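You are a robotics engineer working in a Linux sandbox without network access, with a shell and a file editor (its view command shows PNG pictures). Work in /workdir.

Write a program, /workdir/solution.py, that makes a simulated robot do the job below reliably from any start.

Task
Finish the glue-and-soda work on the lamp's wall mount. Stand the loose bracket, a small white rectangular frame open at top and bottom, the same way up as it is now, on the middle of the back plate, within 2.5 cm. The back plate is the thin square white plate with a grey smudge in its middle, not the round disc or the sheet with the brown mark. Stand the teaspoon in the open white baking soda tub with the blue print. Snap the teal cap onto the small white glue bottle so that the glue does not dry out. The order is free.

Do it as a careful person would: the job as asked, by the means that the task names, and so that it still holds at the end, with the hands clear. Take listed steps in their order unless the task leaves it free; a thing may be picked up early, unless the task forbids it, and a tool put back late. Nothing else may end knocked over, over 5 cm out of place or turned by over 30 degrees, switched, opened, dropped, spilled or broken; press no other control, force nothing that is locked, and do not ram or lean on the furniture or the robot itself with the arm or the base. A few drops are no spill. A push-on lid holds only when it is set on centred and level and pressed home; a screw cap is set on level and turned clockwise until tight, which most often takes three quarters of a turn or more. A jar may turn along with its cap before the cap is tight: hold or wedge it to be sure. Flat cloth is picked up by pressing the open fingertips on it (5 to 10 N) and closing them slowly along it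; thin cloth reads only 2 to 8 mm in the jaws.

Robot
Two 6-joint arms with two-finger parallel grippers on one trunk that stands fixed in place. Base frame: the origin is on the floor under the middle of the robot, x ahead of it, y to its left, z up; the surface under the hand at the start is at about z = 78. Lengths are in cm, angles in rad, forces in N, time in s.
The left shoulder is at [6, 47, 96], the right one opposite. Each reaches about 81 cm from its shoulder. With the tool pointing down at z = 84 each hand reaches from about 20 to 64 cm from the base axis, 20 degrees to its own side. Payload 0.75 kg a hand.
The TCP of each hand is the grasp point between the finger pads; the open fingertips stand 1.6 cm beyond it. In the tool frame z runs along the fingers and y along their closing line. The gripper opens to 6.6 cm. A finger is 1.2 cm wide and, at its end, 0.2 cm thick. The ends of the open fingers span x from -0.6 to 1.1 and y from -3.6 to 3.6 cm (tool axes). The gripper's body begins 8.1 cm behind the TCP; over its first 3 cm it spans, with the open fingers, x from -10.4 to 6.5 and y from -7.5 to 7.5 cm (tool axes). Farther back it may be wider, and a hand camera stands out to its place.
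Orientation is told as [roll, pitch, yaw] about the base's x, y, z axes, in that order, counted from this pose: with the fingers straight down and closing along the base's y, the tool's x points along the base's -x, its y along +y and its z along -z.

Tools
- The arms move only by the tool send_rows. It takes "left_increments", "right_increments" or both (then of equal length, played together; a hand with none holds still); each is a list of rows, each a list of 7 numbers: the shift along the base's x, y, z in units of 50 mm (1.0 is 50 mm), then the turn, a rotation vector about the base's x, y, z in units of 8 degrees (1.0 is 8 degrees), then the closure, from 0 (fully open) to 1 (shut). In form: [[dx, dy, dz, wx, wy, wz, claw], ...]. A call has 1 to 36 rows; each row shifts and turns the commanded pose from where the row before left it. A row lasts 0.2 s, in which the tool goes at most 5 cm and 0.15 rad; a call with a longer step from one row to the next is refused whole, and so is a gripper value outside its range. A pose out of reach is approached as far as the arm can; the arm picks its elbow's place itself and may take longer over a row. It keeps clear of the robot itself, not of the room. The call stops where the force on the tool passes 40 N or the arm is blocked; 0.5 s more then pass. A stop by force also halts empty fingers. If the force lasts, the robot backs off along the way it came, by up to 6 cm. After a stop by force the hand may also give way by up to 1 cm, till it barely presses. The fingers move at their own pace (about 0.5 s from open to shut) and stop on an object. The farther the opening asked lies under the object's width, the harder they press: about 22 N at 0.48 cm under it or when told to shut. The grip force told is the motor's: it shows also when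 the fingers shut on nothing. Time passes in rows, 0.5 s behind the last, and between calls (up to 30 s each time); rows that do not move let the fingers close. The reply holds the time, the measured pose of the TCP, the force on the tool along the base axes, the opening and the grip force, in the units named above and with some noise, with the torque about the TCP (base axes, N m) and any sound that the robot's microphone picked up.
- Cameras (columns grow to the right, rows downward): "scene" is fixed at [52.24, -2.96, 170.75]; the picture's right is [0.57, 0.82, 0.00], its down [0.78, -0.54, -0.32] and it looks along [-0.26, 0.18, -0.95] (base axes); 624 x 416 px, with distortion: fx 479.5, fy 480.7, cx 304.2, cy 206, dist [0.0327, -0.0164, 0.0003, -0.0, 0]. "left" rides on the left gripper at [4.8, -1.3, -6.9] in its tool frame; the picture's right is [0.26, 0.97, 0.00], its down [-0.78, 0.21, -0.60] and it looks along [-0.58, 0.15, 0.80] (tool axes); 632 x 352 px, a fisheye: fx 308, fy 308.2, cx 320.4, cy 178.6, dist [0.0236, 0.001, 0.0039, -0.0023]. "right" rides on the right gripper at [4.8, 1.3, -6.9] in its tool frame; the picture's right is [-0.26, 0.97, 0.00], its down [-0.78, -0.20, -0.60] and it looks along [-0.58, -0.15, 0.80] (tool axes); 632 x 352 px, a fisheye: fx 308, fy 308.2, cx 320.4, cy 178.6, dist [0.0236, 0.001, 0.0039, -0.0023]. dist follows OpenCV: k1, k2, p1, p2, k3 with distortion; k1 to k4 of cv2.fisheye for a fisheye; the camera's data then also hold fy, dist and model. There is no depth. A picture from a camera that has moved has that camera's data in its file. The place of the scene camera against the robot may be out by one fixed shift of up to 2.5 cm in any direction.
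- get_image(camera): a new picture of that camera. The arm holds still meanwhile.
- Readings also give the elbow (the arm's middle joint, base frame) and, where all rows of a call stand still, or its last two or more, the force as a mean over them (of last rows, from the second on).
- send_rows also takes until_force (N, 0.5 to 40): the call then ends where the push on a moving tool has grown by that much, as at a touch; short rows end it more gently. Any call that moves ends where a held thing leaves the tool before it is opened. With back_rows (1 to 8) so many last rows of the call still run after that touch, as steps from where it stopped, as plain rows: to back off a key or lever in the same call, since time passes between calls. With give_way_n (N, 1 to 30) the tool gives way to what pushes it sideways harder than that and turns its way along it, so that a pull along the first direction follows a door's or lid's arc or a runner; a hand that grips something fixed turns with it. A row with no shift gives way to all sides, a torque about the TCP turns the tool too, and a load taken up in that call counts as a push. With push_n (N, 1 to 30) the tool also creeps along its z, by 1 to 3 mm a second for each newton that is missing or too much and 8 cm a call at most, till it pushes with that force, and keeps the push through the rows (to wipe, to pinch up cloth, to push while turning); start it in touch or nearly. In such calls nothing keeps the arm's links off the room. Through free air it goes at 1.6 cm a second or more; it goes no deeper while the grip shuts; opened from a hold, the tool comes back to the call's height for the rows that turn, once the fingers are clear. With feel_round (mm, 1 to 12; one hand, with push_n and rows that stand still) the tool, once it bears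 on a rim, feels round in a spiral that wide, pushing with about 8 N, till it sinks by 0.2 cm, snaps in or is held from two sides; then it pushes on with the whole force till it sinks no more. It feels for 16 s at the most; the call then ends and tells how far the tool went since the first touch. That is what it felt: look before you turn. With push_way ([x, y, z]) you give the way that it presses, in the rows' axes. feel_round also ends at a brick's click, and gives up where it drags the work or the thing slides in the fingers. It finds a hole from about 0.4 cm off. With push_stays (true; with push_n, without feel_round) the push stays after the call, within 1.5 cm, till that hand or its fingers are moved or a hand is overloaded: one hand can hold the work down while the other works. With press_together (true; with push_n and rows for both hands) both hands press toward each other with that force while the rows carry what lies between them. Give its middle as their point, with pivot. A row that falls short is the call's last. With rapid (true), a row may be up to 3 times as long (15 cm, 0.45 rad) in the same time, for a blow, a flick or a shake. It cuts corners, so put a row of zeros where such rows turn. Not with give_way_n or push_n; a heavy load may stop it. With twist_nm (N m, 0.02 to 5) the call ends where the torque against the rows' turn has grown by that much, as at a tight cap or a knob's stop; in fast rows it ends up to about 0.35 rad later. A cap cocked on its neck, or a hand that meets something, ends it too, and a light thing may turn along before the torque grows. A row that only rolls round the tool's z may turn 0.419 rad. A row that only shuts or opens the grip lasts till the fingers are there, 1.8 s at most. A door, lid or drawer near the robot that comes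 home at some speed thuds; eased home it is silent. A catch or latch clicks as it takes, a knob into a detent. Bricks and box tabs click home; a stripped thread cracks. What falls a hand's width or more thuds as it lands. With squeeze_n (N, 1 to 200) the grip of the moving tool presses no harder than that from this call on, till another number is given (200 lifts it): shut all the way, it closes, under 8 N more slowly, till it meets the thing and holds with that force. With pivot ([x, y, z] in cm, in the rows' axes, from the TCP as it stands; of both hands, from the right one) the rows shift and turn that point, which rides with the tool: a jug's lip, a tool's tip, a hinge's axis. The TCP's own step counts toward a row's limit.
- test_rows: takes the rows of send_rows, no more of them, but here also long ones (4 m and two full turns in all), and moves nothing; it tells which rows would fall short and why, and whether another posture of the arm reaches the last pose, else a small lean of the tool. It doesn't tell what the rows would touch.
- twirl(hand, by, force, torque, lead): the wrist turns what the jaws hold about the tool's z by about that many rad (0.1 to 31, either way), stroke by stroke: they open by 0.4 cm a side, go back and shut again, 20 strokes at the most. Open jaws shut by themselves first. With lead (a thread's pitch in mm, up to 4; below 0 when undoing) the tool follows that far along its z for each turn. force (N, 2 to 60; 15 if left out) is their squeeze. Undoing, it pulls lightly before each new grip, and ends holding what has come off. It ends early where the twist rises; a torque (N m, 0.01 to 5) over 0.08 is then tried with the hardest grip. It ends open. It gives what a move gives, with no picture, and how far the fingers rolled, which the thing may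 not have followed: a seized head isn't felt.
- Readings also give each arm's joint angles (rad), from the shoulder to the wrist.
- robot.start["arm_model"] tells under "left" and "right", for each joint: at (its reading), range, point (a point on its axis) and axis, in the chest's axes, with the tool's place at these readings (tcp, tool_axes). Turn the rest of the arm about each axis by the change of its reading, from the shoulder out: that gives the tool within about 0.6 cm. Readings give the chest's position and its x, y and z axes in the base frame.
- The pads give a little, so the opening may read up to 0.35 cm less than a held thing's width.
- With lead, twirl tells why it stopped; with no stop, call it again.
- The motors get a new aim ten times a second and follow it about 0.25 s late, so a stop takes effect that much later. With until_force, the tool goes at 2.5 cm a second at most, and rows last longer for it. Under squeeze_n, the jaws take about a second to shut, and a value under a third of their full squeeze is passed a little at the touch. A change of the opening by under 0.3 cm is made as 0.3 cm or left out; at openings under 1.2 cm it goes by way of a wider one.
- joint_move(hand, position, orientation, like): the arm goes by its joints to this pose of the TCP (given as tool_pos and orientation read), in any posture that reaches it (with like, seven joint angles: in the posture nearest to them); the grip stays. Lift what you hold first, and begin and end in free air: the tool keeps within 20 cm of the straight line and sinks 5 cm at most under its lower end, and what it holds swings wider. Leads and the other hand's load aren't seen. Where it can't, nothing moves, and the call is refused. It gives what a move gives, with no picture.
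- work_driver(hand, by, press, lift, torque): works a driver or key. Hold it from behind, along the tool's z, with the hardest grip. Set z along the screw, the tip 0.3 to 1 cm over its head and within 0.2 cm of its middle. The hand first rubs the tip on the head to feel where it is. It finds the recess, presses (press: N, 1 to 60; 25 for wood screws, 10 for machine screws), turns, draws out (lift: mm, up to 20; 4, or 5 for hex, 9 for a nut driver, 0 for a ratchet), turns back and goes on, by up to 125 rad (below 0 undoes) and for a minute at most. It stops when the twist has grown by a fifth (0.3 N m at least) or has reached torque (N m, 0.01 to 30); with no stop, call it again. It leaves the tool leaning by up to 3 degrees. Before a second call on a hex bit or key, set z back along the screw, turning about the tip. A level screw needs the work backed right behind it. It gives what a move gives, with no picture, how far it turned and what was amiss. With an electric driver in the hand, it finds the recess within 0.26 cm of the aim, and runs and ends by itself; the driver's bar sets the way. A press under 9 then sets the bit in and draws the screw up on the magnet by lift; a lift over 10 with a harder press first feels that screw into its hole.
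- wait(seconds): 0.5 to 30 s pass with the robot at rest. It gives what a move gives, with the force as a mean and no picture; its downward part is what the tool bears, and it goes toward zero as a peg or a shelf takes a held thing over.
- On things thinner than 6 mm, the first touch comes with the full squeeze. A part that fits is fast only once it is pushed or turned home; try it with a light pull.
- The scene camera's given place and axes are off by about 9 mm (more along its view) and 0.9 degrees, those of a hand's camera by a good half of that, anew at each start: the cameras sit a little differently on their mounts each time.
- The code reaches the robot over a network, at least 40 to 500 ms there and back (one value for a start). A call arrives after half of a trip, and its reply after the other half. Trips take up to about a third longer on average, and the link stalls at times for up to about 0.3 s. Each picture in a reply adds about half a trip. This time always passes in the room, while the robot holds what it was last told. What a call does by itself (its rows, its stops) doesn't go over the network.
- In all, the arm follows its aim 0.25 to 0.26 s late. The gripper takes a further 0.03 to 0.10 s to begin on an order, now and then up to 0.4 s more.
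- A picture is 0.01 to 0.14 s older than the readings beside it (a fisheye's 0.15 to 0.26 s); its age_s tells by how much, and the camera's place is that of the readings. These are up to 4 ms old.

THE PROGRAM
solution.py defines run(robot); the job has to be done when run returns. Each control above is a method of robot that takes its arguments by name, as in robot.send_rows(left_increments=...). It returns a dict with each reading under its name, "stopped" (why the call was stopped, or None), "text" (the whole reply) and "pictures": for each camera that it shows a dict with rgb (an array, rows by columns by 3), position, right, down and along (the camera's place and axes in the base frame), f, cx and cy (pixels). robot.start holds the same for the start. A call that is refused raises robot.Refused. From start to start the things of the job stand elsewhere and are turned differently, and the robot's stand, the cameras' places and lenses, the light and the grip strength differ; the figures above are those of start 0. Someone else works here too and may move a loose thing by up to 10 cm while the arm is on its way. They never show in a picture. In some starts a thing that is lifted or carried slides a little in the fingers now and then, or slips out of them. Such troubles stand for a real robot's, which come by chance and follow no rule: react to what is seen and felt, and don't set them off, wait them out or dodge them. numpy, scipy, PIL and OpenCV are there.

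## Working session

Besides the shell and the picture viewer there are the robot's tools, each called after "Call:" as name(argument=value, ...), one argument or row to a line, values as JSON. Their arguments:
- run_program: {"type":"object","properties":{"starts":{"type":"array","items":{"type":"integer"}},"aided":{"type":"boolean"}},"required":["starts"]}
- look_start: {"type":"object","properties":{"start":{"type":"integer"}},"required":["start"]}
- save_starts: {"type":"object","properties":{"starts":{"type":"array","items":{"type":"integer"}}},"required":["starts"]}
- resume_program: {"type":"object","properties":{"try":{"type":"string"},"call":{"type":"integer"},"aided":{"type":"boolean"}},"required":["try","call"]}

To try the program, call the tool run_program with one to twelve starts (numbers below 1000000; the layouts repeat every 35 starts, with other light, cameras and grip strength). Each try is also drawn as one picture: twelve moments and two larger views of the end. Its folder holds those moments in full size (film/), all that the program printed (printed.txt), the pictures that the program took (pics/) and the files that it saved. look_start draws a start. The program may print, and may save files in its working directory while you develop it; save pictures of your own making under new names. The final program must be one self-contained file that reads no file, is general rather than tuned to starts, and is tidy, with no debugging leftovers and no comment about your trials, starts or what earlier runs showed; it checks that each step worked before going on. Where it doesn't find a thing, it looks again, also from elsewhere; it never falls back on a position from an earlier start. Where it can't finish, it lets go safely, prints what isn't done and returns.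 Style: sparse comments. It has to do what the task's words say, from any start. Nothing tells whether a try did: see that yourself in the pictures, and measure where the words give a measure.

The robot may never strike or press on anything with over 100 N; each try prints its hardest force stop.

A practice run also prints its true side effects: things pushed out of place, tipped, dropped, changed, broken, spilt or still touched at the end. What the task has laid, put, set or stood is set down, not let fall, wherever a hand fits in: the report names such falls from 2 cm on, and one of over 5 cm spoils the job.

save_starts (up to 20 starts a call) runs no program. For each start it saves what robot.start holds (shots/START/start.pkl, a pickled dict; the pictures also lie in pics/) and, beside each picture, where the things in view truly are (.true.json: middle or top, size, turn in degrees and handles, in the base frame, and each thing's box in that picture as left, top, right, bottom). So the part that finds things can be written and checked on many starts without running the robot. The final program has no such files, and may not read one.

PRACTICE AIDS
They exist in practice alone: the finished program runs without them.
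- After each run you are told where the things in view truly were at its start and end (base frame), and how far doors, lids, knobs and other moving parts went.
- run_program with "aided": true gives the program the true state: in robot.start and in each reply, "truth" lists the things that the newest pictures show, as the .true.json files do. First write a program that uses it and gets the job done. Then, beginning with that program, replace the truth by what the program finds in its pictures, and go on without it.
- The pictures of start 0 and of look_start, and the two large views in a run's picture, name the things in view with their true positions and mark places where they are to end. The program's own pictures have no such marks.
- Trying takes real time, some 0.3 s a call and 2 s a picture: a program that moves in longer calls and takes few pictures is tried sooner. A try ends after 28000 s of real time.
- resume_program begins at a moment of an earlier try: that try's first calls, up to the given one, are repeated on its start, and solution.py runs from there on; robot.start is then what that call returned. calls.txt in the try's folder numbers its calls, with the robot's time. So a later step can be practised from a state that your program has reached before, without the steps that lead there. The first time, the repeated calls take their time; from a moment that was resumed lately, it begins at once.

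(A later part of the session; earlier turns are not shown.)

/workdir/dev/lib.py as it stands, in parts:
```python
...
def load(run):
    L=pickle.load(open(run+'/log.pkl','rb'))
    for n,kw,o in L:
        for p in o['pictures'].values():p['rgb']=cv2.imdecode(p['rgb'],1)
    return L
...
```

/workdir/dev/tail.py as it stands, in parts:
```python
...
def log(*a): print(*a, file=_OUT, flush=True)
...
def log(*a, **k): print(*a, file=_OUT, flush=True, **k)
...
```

```bash
cd /workdir; cat src/e_world.py
```

```text
# What is where

GOOD = 0.3  # merit of a fit that counts as a sighting
AREA = (21, 69, -46, 50)  # the part of the table that is searched: x from, to, y from, to
PLATFORM = (19, 85)  # front and top of the robot's own stand


class Thing:
    def __init__(self, name, belief):
        self.name, self.shape, self.belief = name, SHAPES[name], belief
        self.base, self.holder, self.girth = shift([np.mean(AREA[:2]), np.mean(AREA[2:]), TABLE]), None, 0
        self.lost, self.handled, self.fallen, self.placed = True, False, False, False
        self.last, self.mistakes = None, []  # where a hand last saw or left it, and where it was wrongly supposed

    def frame(self):
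        return self.belief.attach(self.holder.frame() if self.holder else self.belief.origin(), self.name, self.base)

    @property
    def pose(self):
        return self.frame()[0]

    @property
    def middle(self):
        return apply(self.pose, self.shape.hull).mean(0)

    @property
    def pivot(self):
        """The frame that errors are told in: between the finger pads, or else with the base's axes."""
        return inv(self.base) @ shift([PAD, 0, TIP - 0.5] if self.holder else self.base[:3, 3])

    def put(self, pose, sigma, holder=None):
        if self.holder:
            self.holder.load, self.last = None, pose[:3, 3]
        if holder:
            holder.load, self.handled, pose = self, True, inv(holder.pose) @ pose
        self.holder, self.base, self.lost = holder, pose, False
        self.belief.reset(self.name, sigma, self.pivot)

    def strayed(self, place):
        return 0 if self.last is None else norm((place - self.last)[:2])

    def miss(self, how='is not where it was expected'):
        self.lost, self.placed = True, False
        if self.last is None or self.strayed(self.pose[:3, 3]) > 3:
            self.mistakes.append(self.pose[:3, 3])
        raise Setback(f'the {self.name} {how}')


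class World:
    SLIDE, NUDGE = [0.4, 0.02, 0.5, 0.02, 0.12, 0.02], [0.8, 0.8, 0, 0, 0, 0.08]

    def __init__(self, robot):
        self.robot = robot
        sides = ('left', 'right')
        self.belief = Belief(['scene', *SHAPES] + [(s, part) for s in sides for part in ('joints', 'drift', 'mount')])
        self.belief.reset('scene', [1.5, 1.5, 2, 0.015, 0.015, 0.015])
        self.arms = [Arm(robot, side, self.belief) for side in sides]
        self.things = {name: Thing(name, self.belief) for name in SHAPES}
        self.clutter = np.zeros((0, 3))
        self.view = self.viewer = self.backdrop = None

    def known(self):
        return [thing for thing in self.things.values() if not thing.lost]

    def shoot(self, arm=None):
        name = arm.side if arm else 'scene'
        self.view, self.viewer = View(self.robot.get_image(camera=name)['pictures'][name]), arm
        if arm:
            arm.locate(self.view.pose @ inv(arm.mount))

    def camera(self):
        arm = self.viewer
        if arm:
            return self.belief.attach(arm.frame(), (arm.side, 'mount'), arm.mount)
        return self.belief.attach(self.belief.origin(), 'scene', self.view.pose)

    def mask(self, things=(), margin=3):
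        """Pixels that neither the robot nor some things cover."""
        solids = [part for arm in self.arms for part in arm.solids()[:4 if arm is self.viewer else None]]
        solids += [apply(thing.pose, thing.shape.hull) for thing in things]
        solids = [apply(inv(self.camera()[0]), points) for points in solids]
        return self.view.without([points for points in solids if points[:, 2].min() > 0], margin)

    def measure(self, shape, frame, free, least=GOOD):
        """Fits a shape near its frame in the newest picture; a fit of enough merit goes into the belief."""
        camera = self.camera()
        pose, slopes = inv(camera[0]) @ frame[0], adjoint(inv(frame[0])) @ (frame[1] - camera[1])
        spread = slopes @ self.belief.cov @ slopes.T + np.diag([0.025] * 3 + [0.004] * 3) ** 2
        fit = self.view.track(shape, pose, spread, free)
        if fit and fit.merit > least:
            self.belief.update(slopes, spread, fit)
        return fit

    def spot(self, thing, least=GOOD):
        """The fit of a thing, or None if it is out of sight."""
        eye = self.camera()[0][:3, 3]
        distance = np.inf if thing.name == 'plate' else norm(thing.middle - eye)
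        nearer = [other for other in self.known() if other is not thing and other.name not in ('plate', 'spoon')
                  and norm(other.middle - eye) < distance]
        return self.measure(thing.shape, thing.frame(), self.mask(nearer), least)

    def mind_shift(self, thing):
        """Loosens what is known of a thing's pose if it fits the picture clearly better a little way off."""
        before, cov = self.spot(thing, np.inf), self.belief.cov.copy()
        if before and before.seen > 0.3:
            self.belief.widen(thing.name, self.SLIDE if thing.holder else self.NUDGE, thing.pivot)
            after = self.spot(thing, np.inf)
            if not after or after.merit < max(GOOD + 0.05, before.merit + 0.05):
                self.belief.cov = cov

    def look(self, arm=None, doubted=None):
        """Takes a picture and tells how well each thing that should be in it fits, as far as it is in sight."""
        self.shoot(arm)
        for thing in filter(None, (arm and arm.load, doubted)):
            self.mind_shift(thing)
        fits = {thing: self.spot(thing, np.inf) for thing in self.known()}
        fits = {thing: self.spot(thing) for thing in sorted(filter(fits.get, fits), key=lambda t: -fits[t].merit)}
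        return {thing: fit.merit / min(1, 2 * fit.seen) for thing, fit in fits.items() if fit}

    def confirm(self, thing, *arms, least=GOOD):
        """Checks by some hands' cameras, or else from above, that a thing is still at its place."""
        merits = [seen[thing] for seen in (self.look(arm, thing) for arm in arms) if thing in seen]
        if (max(merits) if merits else self.look().get(thing, 1)) < least:
            thing.miss()
        if merits:
            thing.last = thing.pose[:3, 3]

    def classify(self):
        self.view.classify(inv(self.camera()[0]) @ shift(TABLE * Z), self.mask())

    def hunt(self, thing, area=AREA):
        """Searches the newest picture for a thing whose place is not known."""
        camera, slopes = self.camera()
        table = inv(camera) @ shift(TABLE * Z)
        rests, options = thing.shape.rests[:None if thing.fallen else 1], []
        taken = [other for other in self.known() if other.name != 'plate' or not thing.handled]
        free = self.mask(taken)
        fits = [(rest, fit) for rest in rests for fit in self.view.hunt(thing.shape, table, rest, area, free)]
        for rest, fit in fits:
            pose = camera @ fit.pose
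            sight = pose[:3, 3] - camera[:3, 3]
            place = camera[:3, 3] + sight * (TABLE + rest[2, 3] - camera[2, 3]) / sight[2]
            merit = fit.merit - 0.15 * sum(norm(place - other) < 2 for other in thing.mistakes)
            merit -= 0.1 * ramp(thing.strayed(place), 12, 30) + 0.04 * (rest is not rests[0])
            if not self.viewer and thing.strayed(place) > 4:  # what lay there from the start is something else
                edge = thing.shape.outline(inv(fit.pose)[:3, 3])
                merit -= 0.5 * max(0, self.backdrop.match(thing.shape, fit.pose, edge, self.backdrop.free, 0.5)[0])
            options.append((merit, shift(place - rest[:3, 3]) @ turn(2, bearing((pose @ inv(rest))[:, 0])) @ rest))
        merit, pose = max(options, key=lambda option: option[0], default=(0, None))
        if merit > 0.55:
            thing.put(pose, [0.4, 0.4, 0.01, 0, 0, 0.1])
            self.belief.tie(thing.name, adjoint(thing.pivot)[:, :2] @ (adjoint(shift(-pose[:3, 3])) @ slopes)[:2])
            self.spot(thing)

    def sight(self):
        return self.view, inv(self.camera()[0]), self.mask()

    def seek(self, shape, poses, sigma, sights):
        """The pose, near one of those given, that some pictures best agree on, and its merit."""
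        spread, options = np.diag(sigma) ** 2, []
        scores = [sum(view.match(shape, eye @ pose, shape.outline(inv(eye @ pose)[:3, 3]), free, 3)[0]
                      for view, eye, free in sights) for pose in poses]
        for pose in poses[np.argsort(scores)[-8:]]:
            fits = [view.track(shape, eye @ pose, spread, free) for view, eye, free in sights]
            merits = [fit.merit if fit else 0 for fit in fits]
            best = np.argmax(merits)
            fitted = inv(sights[best][1]) @ fits[best].pose if fits[best] else pose
            options.append((fitted, np.mean(sorted(merits)[-2:])))
        return max(options, key=lambda option: option[1])

    def survey(self):
        """With the arms aside, checks every thing from above and notes what else stands on the table."""
        for arm in self.arms:
            self.park(arm)
        for thing, merit in self.look().items():
            thing.lost = merit < GOOD and not thing.holder and not thing.placed
        self.classify()
        self.backdrop = self.backdrop or self.view
        for thing in self.things.values():
            if thing.lost:
                self.hunt(thing)
        if not any(arm.load for arm in self.arms):
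            eye, odd = inv(self.camera()[0]), blurred(self.mask(self.known(), 8) * (1 - self.view.colours['bare']), 2)
            points = grid(np.arange(24, 78, 1.5), np.arange(-45, 60, 1.5), TABLE + np.arange(1, 12, 2.5))
            feet = points * [1, 1, 0] + TABLE * Z
            self.clutter = points[(sample(odd, self.view.project(apply(eye, points))) > 0.6)
                                  & (sample(blurred(odd, 6), self.view.project(apply(eye, feet))) > 0.15)]

    def nearest(self, point):
        return min(self.arms, key=lambda arm: norm(arm.shoulder - point) - 99 * bool(arm.load))

    def examine(self, thing):
        """Which way up a fallen thing lies shows only from its side."""
        point, across = thing.middle, thing.pose[:3, 1]
        arm = self.nearest(point)
        if self.overlook(arm, point, bearing(across * np.sign(across @ (point - arm.shoulder))), slant=0.3):
            thing.lost = True
            self.look(arm)
            self.hunt(thing, np.repeat(point[:2], 2) + (-3.9, 3.9, -3.9, 3.9))
            thing.lost = False

    def find(self, thing):
        """Searches the table with the hands' cameras, outward from where a lost thing was last."""
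        last = (thing.pose[:3, 3] if thing.last is None else thing.last) * [1, 1, 0] + TABLE * Z
        points = grid([29, 43, 57], np.arange(-36, 46, 18), [TABLE])
        for point in [last, *points[np.argsort(norm(points - last))]]:
            arm = self.nearest(point)
            if thing.lost and self.overlook(arm, point, distance=26):
                self.look(arm)
                self.classify()
                self.hunt(thing, (max(point[0] - 16, AREA[0]), point[0] + 16, point[1] - 16, point[1] + 16))
        if thing.fallen and not thing.lost and not thing.holder:
            self.examine(thing)
        if thing.lost:
            thing.fallen = True
            raise Setback(f'the {thing.name} was not found')

    def gaps(self, arm, joints, width, ignore=()):
        """Clearance of the arm and its load from the table, from the things and from the clutter."""
        centres, radii = arm.balls(joints, width)
        heights = (centres[..., 2] - radii)[:, radii > 0]
        clouds = [np.zeros((1, 3))]
        for thing in self.known():
            if thing not in ignore and thing.holder is arm:
                load = apply(arm.links(joints)[2] @ inv(arm.pose) @ thing.pose, thing.shape.cloud[::2])
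                centres, radii = np.hstack([centres, load]), np.r_[radii, np.zeros(load.shape[1])]
                heights = np.hstack([heights, load[..., 2]])
            elif thing not in ignore:
                clouds.append(apply(thing.pose, thing.shape.cloud))
        floor = np.where(centres[..., 0] - radii < PLATFORM[0], centres[..., 2] - radii - PLATFORM[1], 9).min(1)
        hard, soft = ((cKDTree(np.vstack(points)).query(centres, distance_upper_bound=9)[0] - radii).min(1)
                      for points in (clouds, [clouds[0], self.clutter]))
        return np.minimum(floor, heights.min(1) - TABLE), hard, soft

    def room(self, thing, poses):
        """Clearance of a thing at each pose from all else on the table."""
        others = [apply(other.pose, other.shape.cloud) for other in self.known() if other is not thing]
        points = apply(poses, thing.shape.hull)
        gaps = cKDTree(np.vstack([self.clutter, *others])).query(points)[0]
        return np.minimum(gaps, points[..., 0] - AREA[0]).min(1)

    def cost(self, arm, goals, width, ignore=(), least=0.5):
        """Infinite for poses that are out of reach or leave less than the least gap."""
        cost = arm.strain(goals)
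        able = np.isfinite(cost)
        if able.any():
            floor, hard, soft = self.gaps(arm, arm.solve(goals[able]), width, ignore)
            hard = np.minimum(floor, hard)
            tightness = 3 * ramp(hard, least + 2, least) ** 3 + 4 * ramp(soft, 2, -1) ** 2
            cost[able] += np.where(hard < least, np.inf, tightness)
        return cost

    def travel(self, arm, goal):
        """Goes to a goal by the lowest route that is clear."""
        routes = [arm.route(goal, lift) for lift in (0, 0.08, 0.16, 0.26, 0.4)]
        risks = []
        for route in routes:
            gaps = np.minimum(self.gaps(arm, route, arm.width), [[3], [4], [2]])
            narrowing = np.minimum(gaps[:, 0], gaps[:, -1]) - gaps.min(1)
            risks.append(ramp(narrowing, 0.3, 3) @ (10, 10, 3) + 3 * ramp(gaps[1, 4:-4].min(), 4, 0))
        arm.follow(routes[np.argmin(np.array(risks) + 0.05 * np.arange(len(routes)))])

    def withdraw(self, arm):
        """Straight up, until the fingers and their load are above the things."""
        parts = arm.solids()[:4] + ([apply(arm.load.pose, arm.load.shape.hull)] if arm.load else [])
        rise = TABLE + (6 if arm.load is self.things['bracket'] else 11) - np.vstack(parts)[:, 2].min()
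        if rise > 0.5:
            arm.move(shift(rise * Z) @ arm.pose, 2)

    def park(self, arm):
        """Clears the view from above; a load stays low over the table."""
        goals = pointing([[30, np.copysign(52, arm.shoulder[1]), TABLE + 27]], 0, 0)
        if arm.load:
            goals = shift(np.vstack([circle(24, 0, 24), circle(24, 6, 24)])) @ arm.pose
            places = goals[:, :3, 3]
            cost = self.cost(arm, goals, arm.width, least=2) + 0.1 * (norm(places - arm.shoulder) + places[:, 2])
            cost += 5 * ramp(places[:, 0], 32, 24)
            goals = goals[np.argsort(cost)[:min(1, np.isfinite(cost).sum())]]
        if len(goals) and norm(arm.pose[:3, 3] - goals[0, :3, 3]) > 6:
            self.travel(arm, goals[0])

    def other(self, arm):
        return self.arms[1 - self.arms.index(arm)]

    def overlook(self, arm, point, facing=None, distance=20, slant=0, busy=None):
        """Turns the camera to a point, clear of the places where the other arm is busy; tells whether it could."""
        yaw, tilt = grid(np.arange(0, 360, 15), np.arange(-20, 71, 10)).T * DEG
        width, off_axis = (arm.width, 0.27) if arm.load else (6.6, 0.4)
        goals = pointing(point, yaw, tilt) @ shift([off_axis * (distance + 7) - 4.8, 0, -distance])
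        cost = self.cost(arm, goals, width, least=2) + 1.5 * (tilt - slant) ** 2 + 99 * (tilt < slant - 0.5)
        cost += 0.1 * norm(arm.solve(goals) - arm.joints) ** 2 if facing is None else 4 - 4 * np.cos(yaw - facing)
        for share in (0.4, 0.6, 0.8, 1) if busy else ():
            centres, radii = arm.balls(arm.joints + share * (arm.solve(goals) - arm.joints), width)
            cost += 99 * ((busy.query(centres, distance_upper_bound=15)[0] - radii).min(1) < 9)
        if cost.min() < 99:
            if not busy:
                self.park(self.other(arm))
            self.travel(arm, goals[cost.argmin()])
            if arm.width < width - 0.5:
                arm.grip(width)
        return cost.min() < 99

    def observe(self, arm, thing, worker, goal):
        """Posts a hand to watch a thing from its own side, clear of the worker's way to a goal."""
        busy = cKDTree(np.vstack(worker.balls(worker.route(goal)[::8], worker.width)[0]))
        return any(self.overlook(arm, thing.middle + 2 * Z, bearing(thing.middle - arm.shoulder), distance, 0.9, busy)
                   for distance in (23, 29))

    def inspect(self, arm, thing, facing=None):
        if self.overlook(arm, thing.middle, facing):
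            self.confirm(thing, arm)

    def practise(self, arm, things):
        """Learns the errors of an arm from its own fingers and from views of things."""
        for width in (0, 6.6):
            arm.grip(width)
            self.shoot(arm)
            self.measure(Fingers(arm.width), arm.frame(), self.view.free)
        for thing, swing in zip(things, (-0.9, 0.9)):
            self.overlook(arm, thing.middle, bearing(thing.middle - arm.shoulder) + swing)
            self.look(arm)
        arm.practised = True
```

```bash
cd /workdir; cat src/f_jobs.py
```

```text
# The jobs

class Hold:
    """A place to grip a thing at, the axis that the jaws close along (None: across a round thing) and its width."""

    def __init__(self, spot, axis, width, opening, depth, cost=0.0, leans=(0,)):
        self.spot, self.axis, self.width, self.opening = np.array([spot]), axis, width, opening
        self.depth, self.cost, self.leans = depth, cost, leans

    def tools(self, pose):
        """Tool poses for this hold on a thing at a pose, and their costs."""
        across = np.cross(pose[:3, 2], Z) if self.axis is None else pose[:3, :3] @ self.axis
        if norm(across) < 0.4:
            yaws = np.arange(0, 360, 15) * DEG
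        else:
            yaws = bearing(across) + np.array([-90, 90]) * DEG
        yaw, tilt, lean = grid(yaws, np.arange(-45, 46, 15) * DEG, self.leans).T
        spot = apply(pose, self.spot)[0]
        tools = pointing(spot, yaw, tilt) @ turn(0, lean) @ shift([-PAD, 0, self.depth - TIP])
        tips = apply(tools, grid([PAD - 0.5, PAD + 0.5], [-self.opening / 2, self.opening / 2], [TIP]))
        low = ramp(spot[2] - TABLE, 0.85, 0.25)  # a low spot needs the fingertips right on the table
        tools = shift(np.outer(np.maximum(TABLE - 0.25 * low - tips[..., 2].min(1), 0), Z)) @ tools
        return tools, self.cost + 3 * low + tilt ** 2 + 6 * np.abs(lean) + (np.inf if abs(across[2]) > 0.4 else 0)


class Job:
    """Takes a thing to its target."""
    squeeze, needs_watching = 200, True

    def __init__(self, world):
        self.world, (self.thing, self.target) = world, (world.things[name] for name in self.names)
        self.arm = self.hold = self.origin = self.goal = self.eyes = None

    def endings(self, arm, hold, grasp, joints, goals, cost):
        """What it costs to bring the thing to each goal with a grasp."""
        tools, world = goals @ grasp, self.world
        hovers, outline = shift(self.hover * Z) @ tools, apply(self.target.pose, self.target.shape.hull)
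        cost = cost + world.cost(arm, tools, hold.opening, [self.thing]) + arm.strain(hovers)
        cost += 0.7 * (1 + tools[:, 2, 2]) + 0.03 * norm(arm.solve(tools) - joints) ** 2
        return cost + 0.5 * ramp(arm.sees(hovers, outline, hold.width), 0.5, 0.2)

    def ways(self, pose, goals, cost):
        """Arm, hold and grasp for the thing at a pose, and for each such way a row of costs, one to a goal."""
        ways, table = [None], [np.full(len(goals), np.inf)]
        for arm in self.world.arms:
            options = []
            for hold in self.holds:
                tools, costs = hold.tools(pose)
                for back, share in ((0, 1), (4, 0.3), (9, 0.3)):
                    costs += share * self.world.cost(arm, tools @ shift(-back * Z), hold.opening, [self.thing])
                options += [(costs[i], hold, tools[i]) for i in np.flatnonzero(np.isfinite(costs))]
            for start, hold, tool in sorted(options, key=lambda option: option[0])[:40]:
                ways.append((arm, hold, inv(pose) @ tool))
                table.append(start + self.endings(*ways[-1], arm.solve(tool), goals, cost))
        return ways, np.array(table)

    def stops(self):
        """Free places on the table to set the thing down at, and their costs."""
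        x, y, yaw = grid(np.arange(29, 54, 4), np.arange(-32, 33, 4), np.arange(0, 360, 45) * DEG)[::3].T
        stops = shift(np.c_[x, y, 0 * x + TABLE]) @ turn(2, yaw)
        cost = 0.03 * sum(norm(stops[:, :3, 3] - thing.middle) for thing in (self.thing, self.target))
        free = self.world.room(self.thing, stops) > 3
        return stops[free], cost[free]

    def relay(self, stops, cost):
        """The stop that is cheapest together with the way on from it, and what both cost."""
        cheap = np.argsort(cost)[:min(90, np.isfinite(cost).sum()):4]
        totals = {i: cost[i] + min(99, self.ways(stops[i], *self.goals())[1].min()) for i in cheap}
        return min(totals.items(), key=lambda item: item[1], default=(None, np.inf))

    def plan(self):
        """The arm and the grasp that lead to the target, or to a stop on the way if that is much easier."""
        ways, table = self.ways(self.thing.pose, *self.goals())
        if table.min() > 9:
            stops, cost = self.stops()
            detours, legs = self.ways(self.thing.pose, stops, cost)
            stop, total = self.relay(stops, legs.min(0))
            if total + 2 < table.min():
                return detours[legs[:, stop].argmin()]
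        if not np.isfinite(table.min()):
            self.thing.lost = self.thing.fallen = True
            raise Setback(f'no arm can take the {self.thing.name}')
        return ways[table.min(1).argmin()]

    def pick(self):
        world, thing = self.world, self.thing
        arm, hold, grasp = self.plan()
        self.arm, self.hold = arm, hold
        if not arm.practised:
            world.practise(arm, [self.target, thing])
        world.inspect(arm, self.target)
        world.inspect(arm, thing)
        arm.grip(hold.opening)
        world.travel(arm, thing.pose @ grasp @ shift(-9 * Z))
        world.confirm(thing, arm)
        for back in (5, 3, 1.5, 0.6, 0):
            arm.move(thing.pose @ grasp @ shift(-back * Z), 1.5)
            if back > 1:
                world.confirm(thing, arm, least=GOOD / 2)
        arm.grip(0, self.squeeze)
        thing.girth = max(0.05, hold.width - 0.7)
        if not thing.girth < arm.width < hold.width + 0.5:
            thing.miss('was not gripped')
        self.origin, held = arm.pose, inv(arm.pose) @ thing.pose
        held[1, 3] -= apply(held, hold.spot)[0, 1]
        thing.put(arm.pose @ held, self.play, arm)
        arm.move(shift(3 * Z) @ arm.pose, 1.5)
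        if not self.mind_roll():
            world.look(arm)

    def mind_roll(self):
        return False

    def in_hand(self, goals, cost):
        return self.endings(self.arm, self.hold, inv(self.thing.pose) @ self.arm.pose, self.arm.joints, goals, cost)

    def above(self, height, goal=None):
        goal = self.target.pose @ self.goal if goal is None else goal
        return shift(height * Z) @ goal @ inv(self.thing.pose) @ self.arm.pose

    def approach(self, heights):
        """Carries the thing over its goal and down, looking before each step; the other hand may have to help see."""
        world, arm, (goals, cost) = self.world, self.arm, self.goals()
        cost = self.in_hand(goals, cost)
        world.park(world.other(arm))
        if not np.isfinite(cost.min()):
            self.set_aside()
            raise Setback(f'the {self.thing.name} has to be taken anew')
        self.goal, self.eyes = inv(self.target.pose) @ goals[cost.argmin()], [arm]
        if world.gaps(arm, arm.solve(arm.pose)[None], arm.width)[1] < 1:
            world.withdraw(arm)
        world.travel(arm, self.above(self.hover))
        if self.needs_watching and world.observe(world.other(arm), self.target, arm, self.above(0)):
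            self.eyes.append(world.other(arm))
        for height in (self.hover, *heights):
            arm.move(self.above(height), 1.5)
            if self.mind_roll():
                world.withdraw(arm)
                return self.approach(heights)
            world.confirm(self.target, *self.eyes, least=GOOD if height == self.hover else GOOD / 2)

    def let_go(self):
        arm = self.arm
        self.thing.put(self.thing.pose, [0.3, 0.3, 0.2, 0.03, 0.03, 0.05])
        arm.grip(self.hold.opening)
        arm.move(shift(7 * unit(Z - 0.5 * arm.pose[:3, 2])) @ arm.pose, 1.5)

    def resting_place(self):
        """A free place for the held thing, on its usual side or else as it is held; failing that, where it was."""
        back = self.origin @ inv(self.arm.pose) @ self.thing.pose
        back[2, 3] += max(0, TABLE - apply(back, self.thing.shape.hull)[:, 2].min())
        as_held = inv(shift([*back[:2, 3], TABLE]) @ turn(2, bearing(back[:, 0]))) @ back
        stops, cost = self.stops()
        for rest in (np.eye(4), as_held):
            best, _ = self.relay(stops, self.in_hand(stops @ rest, cost))
            if best is not None:
                return stops[best] @ rest
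        return back

    def set_aside(self):
        stop = self.resting_place()
        self.world.travel(self.arm, self.above(4, stop))
        for height in (1.5, 0.5, 0):
            self.world.look(self.arm)
            self.arm.move(self.above(height, stop), 1)
        self.let_go()
        if stop[2, 2] < 0.9:
            self.thing.lost = self.thing.fallen = True

    def facing(self):
        return bearing(self.target.middle - self.arm.shoulder)

    def sight(self):
        return self.world.sight()

    def arrived(self):
        """Looks at the target from several sides and tells whether the thing is there."""
        world, thing, sights = self.world, self.thing, []
        thing.placed, facing = False, self.facing()
        for swing in (0.5, -0.5, 1.8, -1.8):
            world.inspect(self.arm, self.target, facing + swing)
            sights.append(self.sight())
            if len(sights) > 1:
                shape, poses, sigma = self.rests()
                pose, merit = world.seek(shape, poses, sigma, sights[-3:])
                if merit > self.least:
                    thing.put(pose, sigma)
                    thing.placed = self.settled()
                    return True
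        return False

    def check(self):
        self.arrived()
        if not self.thing.placed:
            raise Setback(f'the {self.thing.name} has not ended as it should')

    def attempt(self):
        world, thing = self.world, self.thing
        world.survey()
        world.find(self.target)
        left_near = thing.handled and not thing.holder and thing.strayed(self.target.middle) < 12
        if not (left_near and self.arrived()):
            world.find(thing)
            self.carry()
        elif not thing.placed:
            self.mend()

    def carry(self):
        if not self.thing.holder:
            self.pick()
        self.deliver()
        self.check()

    def mend(self):
        self.carry()

    def recover(self):
        if self.arm:
            if self.arm.load:
                self.arm.play([], rests=4)
            elif self.arm.claw == 1:
                self.arm.grip(self.hold.opening)
            self.world.withdraw(self.arm)


class BracketJob(Job):
    names, task = ('bracket', 'plate'), 'stand the bracket on the back plate'
    holds = [Hold((0, 0, 2.8), Y, 4, 5.8, 1.5), *(Hold((x, 0, 3.2), Y, 4, 5.2, 0.9, 0.7) for x in (-2, 0, 2)),
             *(Hold((0, y, 3.3), Y, 0.3, 1.8, 0.7, 2.5) for y in (-1.85, 1.85)),
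             *(Hold((x, 0, 3.3), X, 0.3, 1.8, 0.7, 2.5) for x in (-3.35, 3.35))]
    play, hover, least = [0.2, 0.05, 0.2, 0.01, 0.05, 0.02], 4, 0.27
    needs_watching = False

    def goals(self):
        yaws = np.arange(0, 360, 15) * DEG
        return self.target.pose @ shift(0.2 * Z) @ turn(2, yaws), 0 * yaws

    def deliver(self):
        self.approach((2, 1, 0.4))
        self.arm.move(self.above(-0.1), 1)
        self.let_go()

    def rests(self):
        return self.thing.shape, self.goals()[0][:12], [0.7, 0.7, 0.1, 0.01, 0.01, 0.1]

    def settled(self):
        return norm(self.thing.pose[:3, 3] - self.target.pose[:3, 3]) < 1.5


class CapJob(Job):
    names, task = ('cap', 'bottle'), 'snap the cap onto the glue bottle'
    holds = [Hold((0, 0, 1.9), None, 1.2, 3.2, 0.8), Hold((0, 0, 1.9), None, 1.2, 2.2, 0.8, 0.7)]
    play, hover, least = [0.15, 0.04, 0.15, 0.02, 0.06, 0.02], 5, 0.4
    snapped = False

    def goals(self):
        yaws = np.arange(0, 360, 15) * DEG
        return self.target.pose @ shift(6.6 * Z) @ turn(2, yaws), 0 * yaws

    def deliver(self):
        arm = self.arm
        self.approach((3.6, 2.8))
        for _ in range(6):
            if norm(difference(self.above(2.5), arm.pose)[:2]) < 0.12:
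                break
            arm.move(self.above(2.5), 1)
            self.world.confirm(self.target, *self.eyes)
        for height in (1.6, 0.8):
            arm.move(self.above(height), 1)
            self.world.confirm(self.target, *self.eyes, least=GOOD / 2)
        self.press(self.above(0))
        self.let_go()

    def press(self, seat):
        """Bears down step by step, holding the line, until the cap snaps; then takes the load off again."""
        arm = self.arm
        start, sent, arm.sounds = arm.pose, np.zeros(6), ''
        for _ in range(20):
            step = difference(seat, arm.pose)
            sunk, step[2] = step[2], -0.35
            ended = arm.play(step, rests=2)
            sent = sent + step if ended else difference(arm.pose, start)
            if 'snap' in arm.sounds or not ended or arm.force[2] > 36 or sunk > 0.7:
                break
        arm.play([(difference(arm.pose, start) - sent) / 4] * 4)
        self.snapped = self.snapped or 'snap' in arm.sounds

    def mend(self):
        """A cap that slid in the grip before it snapped is pressed home with the shut fingertips."""
        world, bottle = self.world, self.target
        yaw, tilt = grid(np.arange(0, 360, 15), np.arange(-30, 31, 15)).T * DEG
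        tools = pointing(apply(bottle.pose, 9.5 * Z[None])[0], yaw, tilt)
        tools = tools @ shift(-np.outer(PAD + 0.4 * np.sign(tilt), X) - TIP * Z)
        costs = {arm: world.cost(arm, tools, 0, [self.thing]) + arm.strain(shift(5 * Z) @ tools) + 8 * tilt ** 2
                 for arm in world.arms}
        arm = self.arm = min(costs, key=lambda arm: costs[arm].min() - 0.5 * arm.practised)
        if not np.isfinite(costs[arm].min()):
            raise Setback('the cap is out of reach')
        touch = inv(bottle.pose) @ tools[costs[arm].argmin()]
        if not arm.practised:
            world.practise(arm, [bottle, bottle])
        world.inspect(arm, bottle, bearing(-(bottle.pose @ touch)[:, 0]))
        world.travel(arm, shift(5 * Z) @ bottle.pose @ touch)
        for height in (3, 1.8, 1.2):
            world.confirm(bottle, arm, least=GOOD / 2)
            arm.move(shift(height * Z) @ bottle.pose @ touch, 1.5)
        arm.grip(0)
        for height in (0.7, 0.3):
            arm.move(shift(height * Z) @ bottle.pose @ touch, 1)
        self.press(bottle.pose @ touch)
        arm.move(shift(6 * Z) @ arm.pose, 1.5)
        self.check()

    def rests(self):
        return self.thing.shape, self.goals()[0][:1], [0.2, 0.2, 0.3, 0.03, 0.03, 0.01]

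    def settled(self):
        return self.snapped


class SpoonJob(Job):
    names, task = ('spoon', 'tub'), 'stand the teaspoon in the soda tub'
    holds = [*(Hold(Spoon.handle(x), Y, 0.55, 2.8, 1.0, 0.3 * abs(x + 0.3)) for x in (-2, -0.5, 0.3)),
             *(Hold(Spoon.handle(x), Y, 0.55, 1.8, 1.0, 1.0, (-0.2, 0, 0.2)) for x in (-3.5, -2, -0.5, 0.8)),
             *(Hold(Spoon.handle(x), Y, 0.55, 1.4, 1.0, 3.0, (-0.55, -0.35, 0.35, 0.55)) for x in (-2, -0.5, 1.5)),
             Hold(Spoon.handle(-4.4), Y, 0.8, 2, 1.0, 3.5, (-0.2, 0, 0.2)),
             Hold((4.6, 0, 1.1), Y, 2.8, 3.9, 0.9, 4, (-0.2, 0, 0.2))]
    play, hover, least = [0.2, 0.05, 0.15, 0.05, 0.06, 0.03], 8, 0.34
    squeeze = 12

    def leaning(self, out, yaw, pitch, roll):
        tips = self.target.pose @ turn(2, yaw) @ shift(np.outer(out, X) + 0.6 * Z)
        return tips @ turn(1, pitch) @ turn(0, roll) @ shift([-7, 0, -0.7])

    def goals(self):
        yaw, pitch, roll = grid(np.arange(0, 360, 20), [52, 62, 72], np.arange(-90, 91, 30)).T * DEG
        goals, cost = self.leaning(2.6 * np.cos(pitch) + 0.2, yaw, pitch, roll), 0.2 * roll ** 2
        return np.vstack([goals, shift(1.2 * Z) @ goals]), np.r_[cost, cost + 4]

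    def mind_roll(self):
        """Held by its edges, the flat handle may roll onto its faces; the other hand looks which way it went."""
        world, arm, spoon = self.world, self.arm, self.thing
        handle = shift(self.hold.spot[0]) @ turn(1, -0.2)
        held = inv(arm.pose) @ spoon.pose @ handle
        if arm.width > 0.33 or abs(held[1, 2]) > 0.7:
            return False
        along, face = unit(held[:3, 0] * [1, 0, 1]), np.copysign(1, held[1, 2]) * Y
        held[:3, :3] = np.c_[along, np.cross(face, along), face]
        eye = world.other(arm) if world.observe(world.other(arm), spoon, arm, arm.pose) else arm
        world.shoot(eye)
        poses = arm.pose @ held @ turn(0, [0, np.pi]) @ inv(handle)
        play, merits = [0.3, 0.05, 0.3, 0.04, 0.15, 0.04], []
        for pose in poses:
            spoon.put(pose, play, arm)
            fit = world.spot(spoon, np.inf)
            merits.append(max(0.1, fit.merit if fit else 0))
        spoon.put(poses[np.argmax(merits)], play, arm)
        world.look(eye)
        return True

    def deliver(self):
        self.approach((7, 4, 2, 0.8))
        self.arm.move(self.above(0), 1)
        self.let_go()

    def facing(self):
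        return bearing(-self.thing.pose[:, 0])

    def sight(self):
        """Leaves out the tub's own edges, which would pass for the handle."""
        view, eye, free = self.world.sight()
        tub = eye @ self.target.pose
        edges = np.vstack([self.target.shape.outline(inv(tub)[:3, 3])[:, :3], circle(4.1, 6.85, 80)])
        for pixel in np.round(view.project(apply(tub, edges))).astype(int):
            cv2.circle(free, pixel.tolist(), 4, 0, -1)
        return view, eye, free

    def rests(self):
        yaw, pitch, roll = grid(np.arange(0, 360, 5), [43, 50, 58, 68], [0, 180]).T * DEG
        return Spoon(7), self.leaning(6.3 / np.tan(pitch) - 3.9, yaw, pitch, roll), [0.3, 0.3, 0.3, 0.25, 0.05, 0.05]

    def settled(self):
        return True


def perform(job, step):
    """Runs a step of a job; if it fails, the hand is brought back to a safe height."""
    for action in (step, *[job.recover] * 3):
        try:
            return action()
        except Exception as trouble:
            print(f'{job.task}: {trouble}')


def run(robot):
    world = World(robot)
    jobs = [kind(world) for kind in (BracketJob, CapJob, SpoonJob)]
    for _ in range(2):
        for job in jobs:
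            for _ in range(5):
                if not job.thing.placed:
                    perform(job, job.attempt)
            for _ in range(3):
                if job.thing.holder:
                    perform(job, job.set_aside)
        for job in jobs[:-1]:
            if job.thing.placed:
                perform(job, job.check)
        if all(job.thing.placed for job in jobs):
            break
    perform(jobs[-1], world.survey)
    for job in jobs:
        print('done:' if job.thing.placed else 'NOT DONE:', job.task)
```

```bash
cd /workdir; ls runs/029_start195 runs/029_start195/film; cat runs/029_start195/out.txt | cut -c1-160 | sed -n 80,110p; cat dev/x_tumble.py
```

```text
runs/029_start195:
calls.txt
cams.pkl
film
film.png
fits.pkl
log.pkl
out.txt
pics
printed.txt
solution.py

runs/029_start195/film:
00_0s.png
01_20s.png
02_34s.png
03_51s.png
04_66s.png
05_78s.png
06_94s.png
07_108s.png
08_122s.png
09_145s.png
10_163s.png
11_180s.png
#64 LOOK left  +bra 0.67/1.0/1
#65 l n=1 [50.48 17.52 81.08] w 5.8 F [-19.7  12.    1.5]   err [-0.13  0.05 -0.31] 0.6
#66 l n=1 [50.79 17.48 81.08] w 5.8 F [-4.2  3.4  4.7]   err [0.18 0.01 0.28] 0.8
#67 l n=0 [50.84 17.44 81.04] w 3.92 F [-12.    7.8   3.3]   
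#68 l n=5 [50.69 17.61 83.53] w 3.92 F [ 5.9 -2.1 -6.4]   err [-0.16  0.17 -0.5 ] 1.4
#69 LOOK left  +braH 0.61/0.8/0 +cap 0.45/0.3/0
      held bracket est [50.66 18.03 82.44] tilt 1.5 true [51.5, 16.8, 82.5] 1 | relerr [ 0.22  0.26 -0.07] true [ 13.1 -12.    4.4] tgt tilt 0
#70 l n=7 [37.98 28.93 86.66] w 3.92 F [13.2 -9.6 -2.7]   err [ 0.31 -0.52  1.38] 2.0
#71 l n=3 [37.54 29.64 85.32] w 3.92 F [ 3.  -2.7  5.3]   err [-0.11  0.19  0.02] 0.5
#72 LOOK left  +pla 0.48/0.3/1 +braH 0.46/0.8/1
      held bracket est [37.43 29.89 84.23] tilt 0.3 true [38.4, 28.9, 84.3] 0 | relerr [ 0.09  0.04 -0.07] true [0.  0.1 6.2] tgt tilt 0
#73 l n=2 [37.71 29.44 83.24] w 3.92 F [ 3.9 -2.3  7. ]   err [ 0.09 -0.01 -0.08] 0.5
#74 LOOK left  +pla 0.45/0.3/0 +braH 0.45/0.8/0
      held bracket est [37.46 29.76 82.12] tilt 0.2 true [38.5, 28.8, 82.1] 0 | relerr [0.02 0.   0.01] true [0.1 0.  4. ] tgt tilt 0
#75 l n=1 [37.54 29.44 82.32] w 3.92 F [ 4.3 -1.3  6.2]   err [-0.08 -0.01 -0.  ] 0.4
#76 LOOK left  +pla 0.62/0.4/0 +braH 0.41/0.8/0
      held bracket est [37.27 29.75 81.22] tilt 0.2 true [38.3, 28.8, 81.2] 0 | relerr [0.04 0.01 0.01] true [-0.1  0.   3.1] tgt tilt 0
#77 l n=1 [37.52 29.35 81.68] w 3.92 F [-0.9 -1.   5.7]   err [-0.1  -0.09 -0.04] 0.4
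#78 LOOK left  +pla 0.61/0.4/0 +braH 0.41/0.8/0
      held bracket est [37.25 29.64 80.59] tilt 0.4 true [38.3, 28.7, 80.6] 0 | relerr [ 0.01 -0.01 -0.02] true [-0.1 -0.1  2.5] tgt tilt 0
AIM bracket [-0.52  0.51  1.86  0.02  0.76  0.23] tool z [ 0.02  0.01 -1.  ] x [-0.72  0.69 -0.01]
#79 l n=1 [37.52 29.57 81.31] w 3.92 F [-10.1   4.2   7.3]   err [-0.11  0.13  0.09] 0.2
#80 l n=0 [37.57 29.65 81.11] w 5.83 F [-3.9  1.2  3.2]   
#81 l n=8 [37.46 29.63 88.11] w 5.83 F [ -1.8   1.8 -10.3]   err [-0.04 -0.    0.02] 0.5
#82 l n=7 [31.33 29.64 98.2 ] w 5.83 F [ 2.1 -1.3 -8.4]   err [ 0.05 -0.08  0.11] 1.1
#83 l n=0 [31.31 29.55 98.3 ] w 6.59 F [ 1.3 -2.9 -7.1]   
#84 LOOK left  +pla 0.86/0.9/0 +bra 0.44/1.0/1 +cap 0.73/1.0/6
#85 l n=10 [34.44 34.89 98.32] w 6.59 F [-2.5 -0.4 -2.2]   err [ 0.09 -0.03  0.31] 1.8
#86 LOOK left  +pla 0.84/0.9/1 +tub 0.52/0.8/0 +bra 0.47/1.0/1
SEEK bracket True 2 0.38 [37.31 29.83 80.22] [38.3, 28.9, 80.2]
#87 l n=10 [ 30.18  51.91 105.07] w 6.59 F [13.3  1.3  4.8]   err [ 0.25 -0.07  0.08] 0.5

_ap0 = Job.approach
def _tumble(j, heights):
    if not getattr(j, 'tried', 0):
        j.tried = 1
        w, a = j.world, j.arm
        stops, c = j.stops()
        best = None
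        for h in (3, 4, 5, 6):
            for s in (1, -1):
                G = stops @ shift((h + 2) * Z) @ turn(0, s * 1.15) @ shift(-2 * Z)
                k = w.cost(a, G @ inv(j.thing.pose) @ a.pose, 6, [j.thing]) + c + h - 0.3 * np.minimum(w.room(j.thing, stops), 8)
                if best is None or k.min() < best[0]: best = k.min(), G[k.argmin()]
        w.travel(a, j.above(3, best[1])); a.move(j.above(0, best[1]), 1)
        load, a.load = a.load, None
        a.grip(6.6); a.move(shift(7 * Z) @ a.pose @ shift(-4 * Z), 1.5)
        j.thing.put(best[1], np.zeros(6)); j.thing.fallen = True; j.thing.miss('tumbled')
    return _ap0(j, heights)
Job.approach = _tumble

def run(robot):
    world = World(robot); job = BracketJob(world)
    for i in range(7):
        if not job.thing.placed: perform(job, job.attempt)
    perform(job, world.survey); print('placed', job.thing.placed, _R.truth.get('bracket box', {}).get('tilt'))
```

View /workdir/runs/029_start195/film.png

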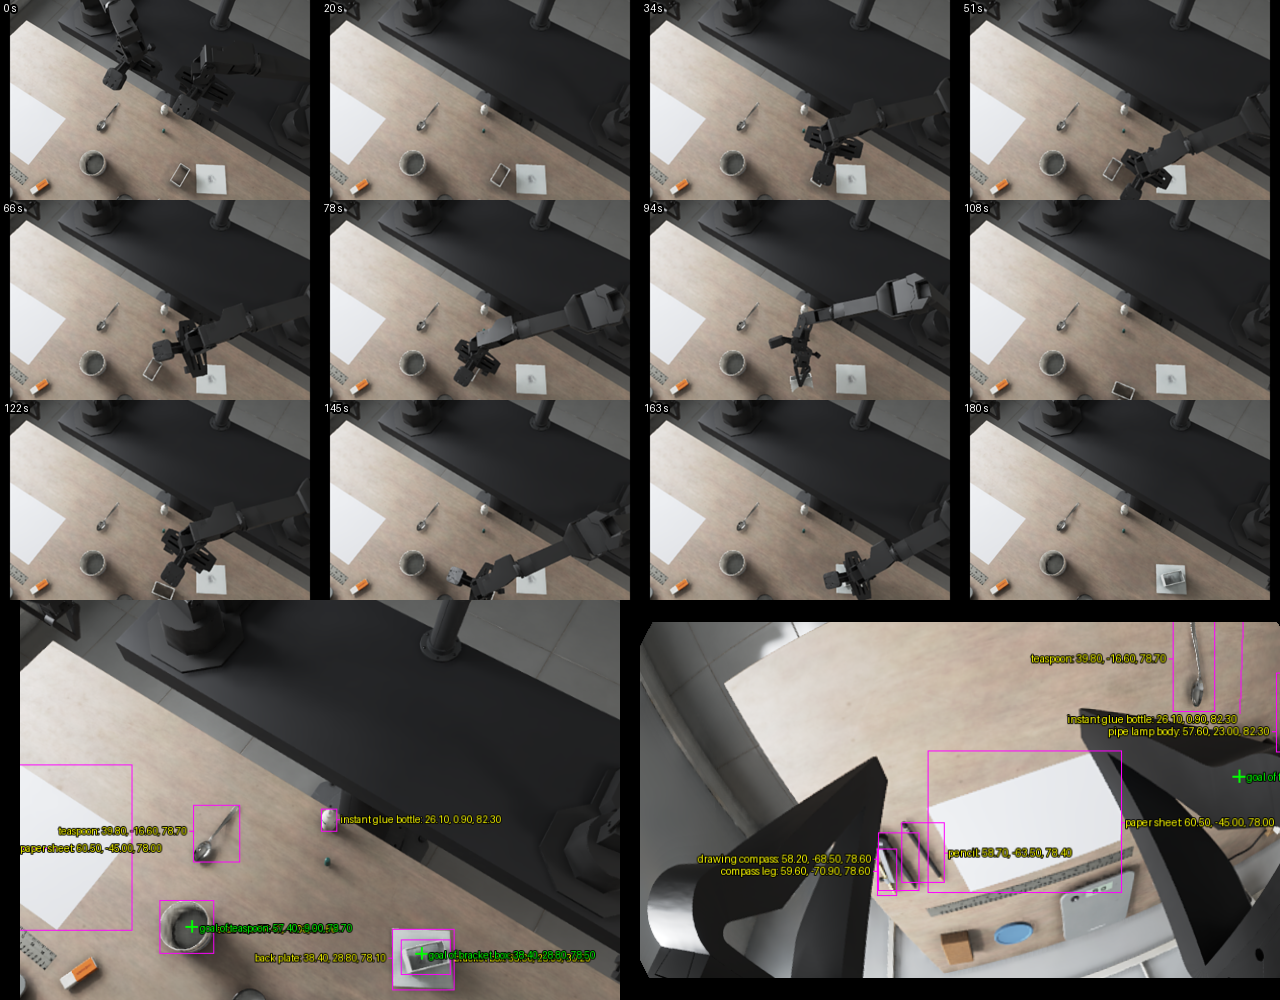

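```bash
cd /workdir; cat dev/tail.py | head -70; python3 - <<'E'
import pickle
L=pickle.load(open('runs/029_start195/log.pkl','rb'))
print(type(L),len(L))
e=L[5]; print(type(e), [type(x) for x in e] if isinstance(e,(list,tuple)) else e.keys())
E
```

```text
# ---- development tail ----
import pickle as _pk, time as _time, traceback as _tb
np.set_printoptions(precision=2, suppress=True, linewidth=220)
_OUT = open('out.txt', 'w')
_LOG = []
_NAMES = {'plate':'back plate','tub':'soda tub','bracket':'bracket box','bottle':'instant glue bottle','cap':'glue cap','spoon':'teaspoon'}
def log(*a): print(*a, file=_OUT, flush=True)
class _Rec:
    def __init__(s, r):
        s.r = r; s.start = r.start; s.Refused = r.Refused; s.n = 0; s.truth = {}; s.note('start', {}, r.start)
    def note(s, name, kw, out):
        o = dict(out); o['pictures'] = {c: {**p, 'rgb': cv2.imencode('.webp', p['rgb'], [cv2.IMWRITE_WEBP_QUALITY, 101])[1]} for c, p in out.get('pictures', {}).items()}
        _LOG.append((name, kw, o))
        if out.get('pictures'): s.truth = {t['name']: t for t in out.get('truth') or []}
    def __getattr__(s, name):
        def call(**kw):
            out = getattr(s.r, name)(**kw); s.n += 1; s.note(name, kw, out); s.last = out
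            return out
        return call
_FITS = []; _LASTFIT = {}
def _wrap(cls, name, after):
    f = getattr(cls, name)
    def g(self, *a, **k):
        out = f(self, *a, **k); after(self, out, *a, **k); return out
    setattr(cls, name, g)
def _tr(v, fit, shape, *a):
    if fit: _LASTFIT[shape] = fit
_wrap(View, 'track', _tr)
_wrap(World, 'shoot', lambda w, *a: (_LASTFIT.clear(), _M.clear(), setattr(w.view, 'n', _R.n), _CAMS.__setitem__(_R.n, None)))
_CAMS = {}
def _centre(t): return apply(t.pose, (t.shape.hull.min(0) + t.shape.hull.max(0))[None] / 2)[0]
def _look(w, found, arm=None, d=None):
    o = ''
    for t in w.known():
        f = _LASTFIT.get(t.shape)
        if f and (f.seen > .25 or t.holder): o += f" {'+' if found.get(t, 0) > GOOD else '-' if t in found else '?'}{t.name[:3]}{'H' * bool(t.holder)} {f.merit:.2f}/{f.seen:.1f}/{f.surprise:.0f}"
    _CAMS[_R.n] = (w.camera()[0], {t.name: t.pose for t in w.known()}, np.packbits(w.mask() > 0))
    log(f'#{_R.n} LOOK', arm.side if arm else 'scene', o)
    _FITS.append((_R.n, [(t.name, found.get(t, 0) > GOOD, inv(w.camera()[0]) @ t.pose, _LASTFIT.get(t.shape)) for t in w.known()]))
    for t in w.things.values():
        T = _R.truth.get(_NAMES[t.name])
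        if T and t.holder:
            j = {'cap': 'bottle', 'spoon': 'tub', 'bracket': 'plate'}[t.name]; U = _R.truth.get(_NAMES[j])
            log('      held', t.name, 'est', _centre(t), 'tilt', round(np.arccos(t.pose[2, 2]) / DEG, 1), 'true', T['centre'], T['tilt'], *(['| relerr', _centre(t) - _centre(w.things[j]) - np.subtract(T['centre'], U['centre']), 'true', np.subtract(T['centre'], U['centre']).round(1), 'tgt tilt', U['tilt']] if U else []))
        elif T:
            old = _WAS.get(t.name)
            if old is not None and not old[2] and (norm(np.subtract(T['centre'], old[0])) > .35 or abs(T['tilt'] - old[1]) > 4): log('      TRUE MOVE', t.name, old[:2], '->', T['centre'], T['tilt'], 'hand', *[a.pose[:3, 3] for a in w.arms if a is w.viewer])
        if T: _WAS[t.name] = (T['centre'], T['tilt'], bool(t.holder) and 1)
_WAS = {}; _SEEKS = []; _M = {}
import sys as _sys
_put = Thing.put
def _p(t, *a):
    _M['merit'] = _sys._getframe(1).f_locals.get('merit', 0); _put(t, *a)
Thing.put = _p
_sp = World.spot
def _spot(w, t, least=GOOD):
    f = _sp(w, t, least)
    if _sys._getframe(1).f_code.co_name == 'mind_roll': log('ROLL?', w.viewer.side, f and (round(f.merit, 2), round(f.seen, 2), round(f.surprise)), _centre(t), (_R.truth.get('teaspoon') or {}).get('centre'))
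    return f
World.spot = _spot
def _seek(w, out, shape, poses, sigma, sights):
    name = next((t.name for t in w.things.values() if t.shape is shape), 'spoon'); ok = out[1] > {'bracket': .27, 'cap': .4}.get(name, .32)
    h = SHAPES[name].hull
    log('SEEK', name, ok, len(sights), round(out[1], 2), apply(out[0], (h.min(0) + h.max(0))[None] / 2)[0], (_R.truth.get(_NAMES[name]) or {}).get('centre'))
    _FITS.append((_R.n, [(t.name, ok, inv(w.camera()[0]) @ (out[0] if t.name == name else t.pose), None if t.name == name else _LASTFIT.get(t.shape)) for t in w.things.values()]))
_wrap(SpoonJob, 'mind_roll', lambda j, o: o and log('ROLLED', j.arm.width))
_wrap(World, 'seek', _seek)
_ms = World.mind_shift
<class 'list'> 89
<class 'tuple'> [<class 'str'>, <class 'dict'>, <class 'dict'>]
```

```bash
cd /workdir; ls shots | head -50 | tr '\n' ' '; ls shots/0 shots/0/pics; python3 - <<'E'
import json,glob
t=json.load(open(glob.glob('shots/0/pics/*scene*.true.json')[0]))
print(str(t)[:1500])
E
```

```text
0 1 10 11 12 13 14 15 16 17 18 19 2 20 21 22 23 24 25 26 27 28 29 3 30 31 32 33 34 35 36 37 38 39 4 5 6 7 8 9 shots/0:
pics
start.pkl

shots/0/pics:
000_left.json
000_left.png
000_left.true.json
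000_right.json
000_right.png
000_right.true.json
000_scene.json
000_scene.png
000_scene.true.json
{'time_s': 0.0, 'things': [{'name': 'bracket box', 'centre': [33.5, 30.5, 80.0], 'size': [4.0, 7.0, 4.0], 'yaw': -90.0, 'tilt': 0, 'foot_top_z': [78.0, 82.0], 'box': [371, 173, 412, 217]}, {'name': 'back plate', 'centre': [45.2, 28.6, 78.1], 'size': [10.0, 10.6, 0.2], 'yaw': -15.0, 'tilt': 0, 'foot_top_z': [78.0, 78.2], 'box': [384, 218, 455, 285]}, {'name': 'teaspoon', 'centre': [34.2, -18.7, 78.7], 'size': [14.0, 2.9, 1.4], 'yaw': 5.0, 'tilt': 0, 'foot_top_z': [78.0, 79.4], 'handles': [[32.3, -18.9, 78.7]], 'box': [153, 316, 200, 382]}, {'name': 'soda tub', 'centre': [48.6, 7.1, 81.5], 'size': [8.4, 8.4, 6.9], 'yaw': 48.0, 'tilt': 0, 'foot_top_z': [78.0, 84.9], 'box': [316, 302, 366, 354]}, {'name': 'instant glue bottle', 'centre': [34.8, 4.8, 82.3], 'size': [2.8, 2.8, 8.6], 'yaw': -157.0, 'tilt': 0, 'foot_top_z': [78.0, 86.6], 'box': [277, 264, 294, 284]}, {'name': 'glue cap', 'centre': [33.0, 10.0, 79.4], 'size': [1.4, 1.4, 2.8], 'yaw': -90.0, 'tilt': 0, 'foot_top_z': [78.0, 80.8], 'box': [300, 248, 307, 257]}, {'name': 'pipe lamp body', 'centre': [60.8, 26.0, 83.6], 'size': [12.9, 8.9, 11.2], 'yaw': -114.0, 'tilt': 0, 'foot_top_z': [78.0, 89.2], 'box': [425, 293, 531, 360]}, {'name': 'small powder cup', 'centre': [62.3, 12.8, 79.6], 'size': [6.4, 6.4, 3.3], 'yaw': -90.0, 'tilt': 0, 'foot_top_z': [78.0, 81.3], 'box': [394, 359, 434, 400]}, {'name': 'marked pipe', 'centre': [57.0, 53.0, 84.8], 'size': [12.9, 8.9, 8.9], 'yaw': -90.0, 'tilt': 0, 'foot_top_z': [80.3, 89.2], '
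```

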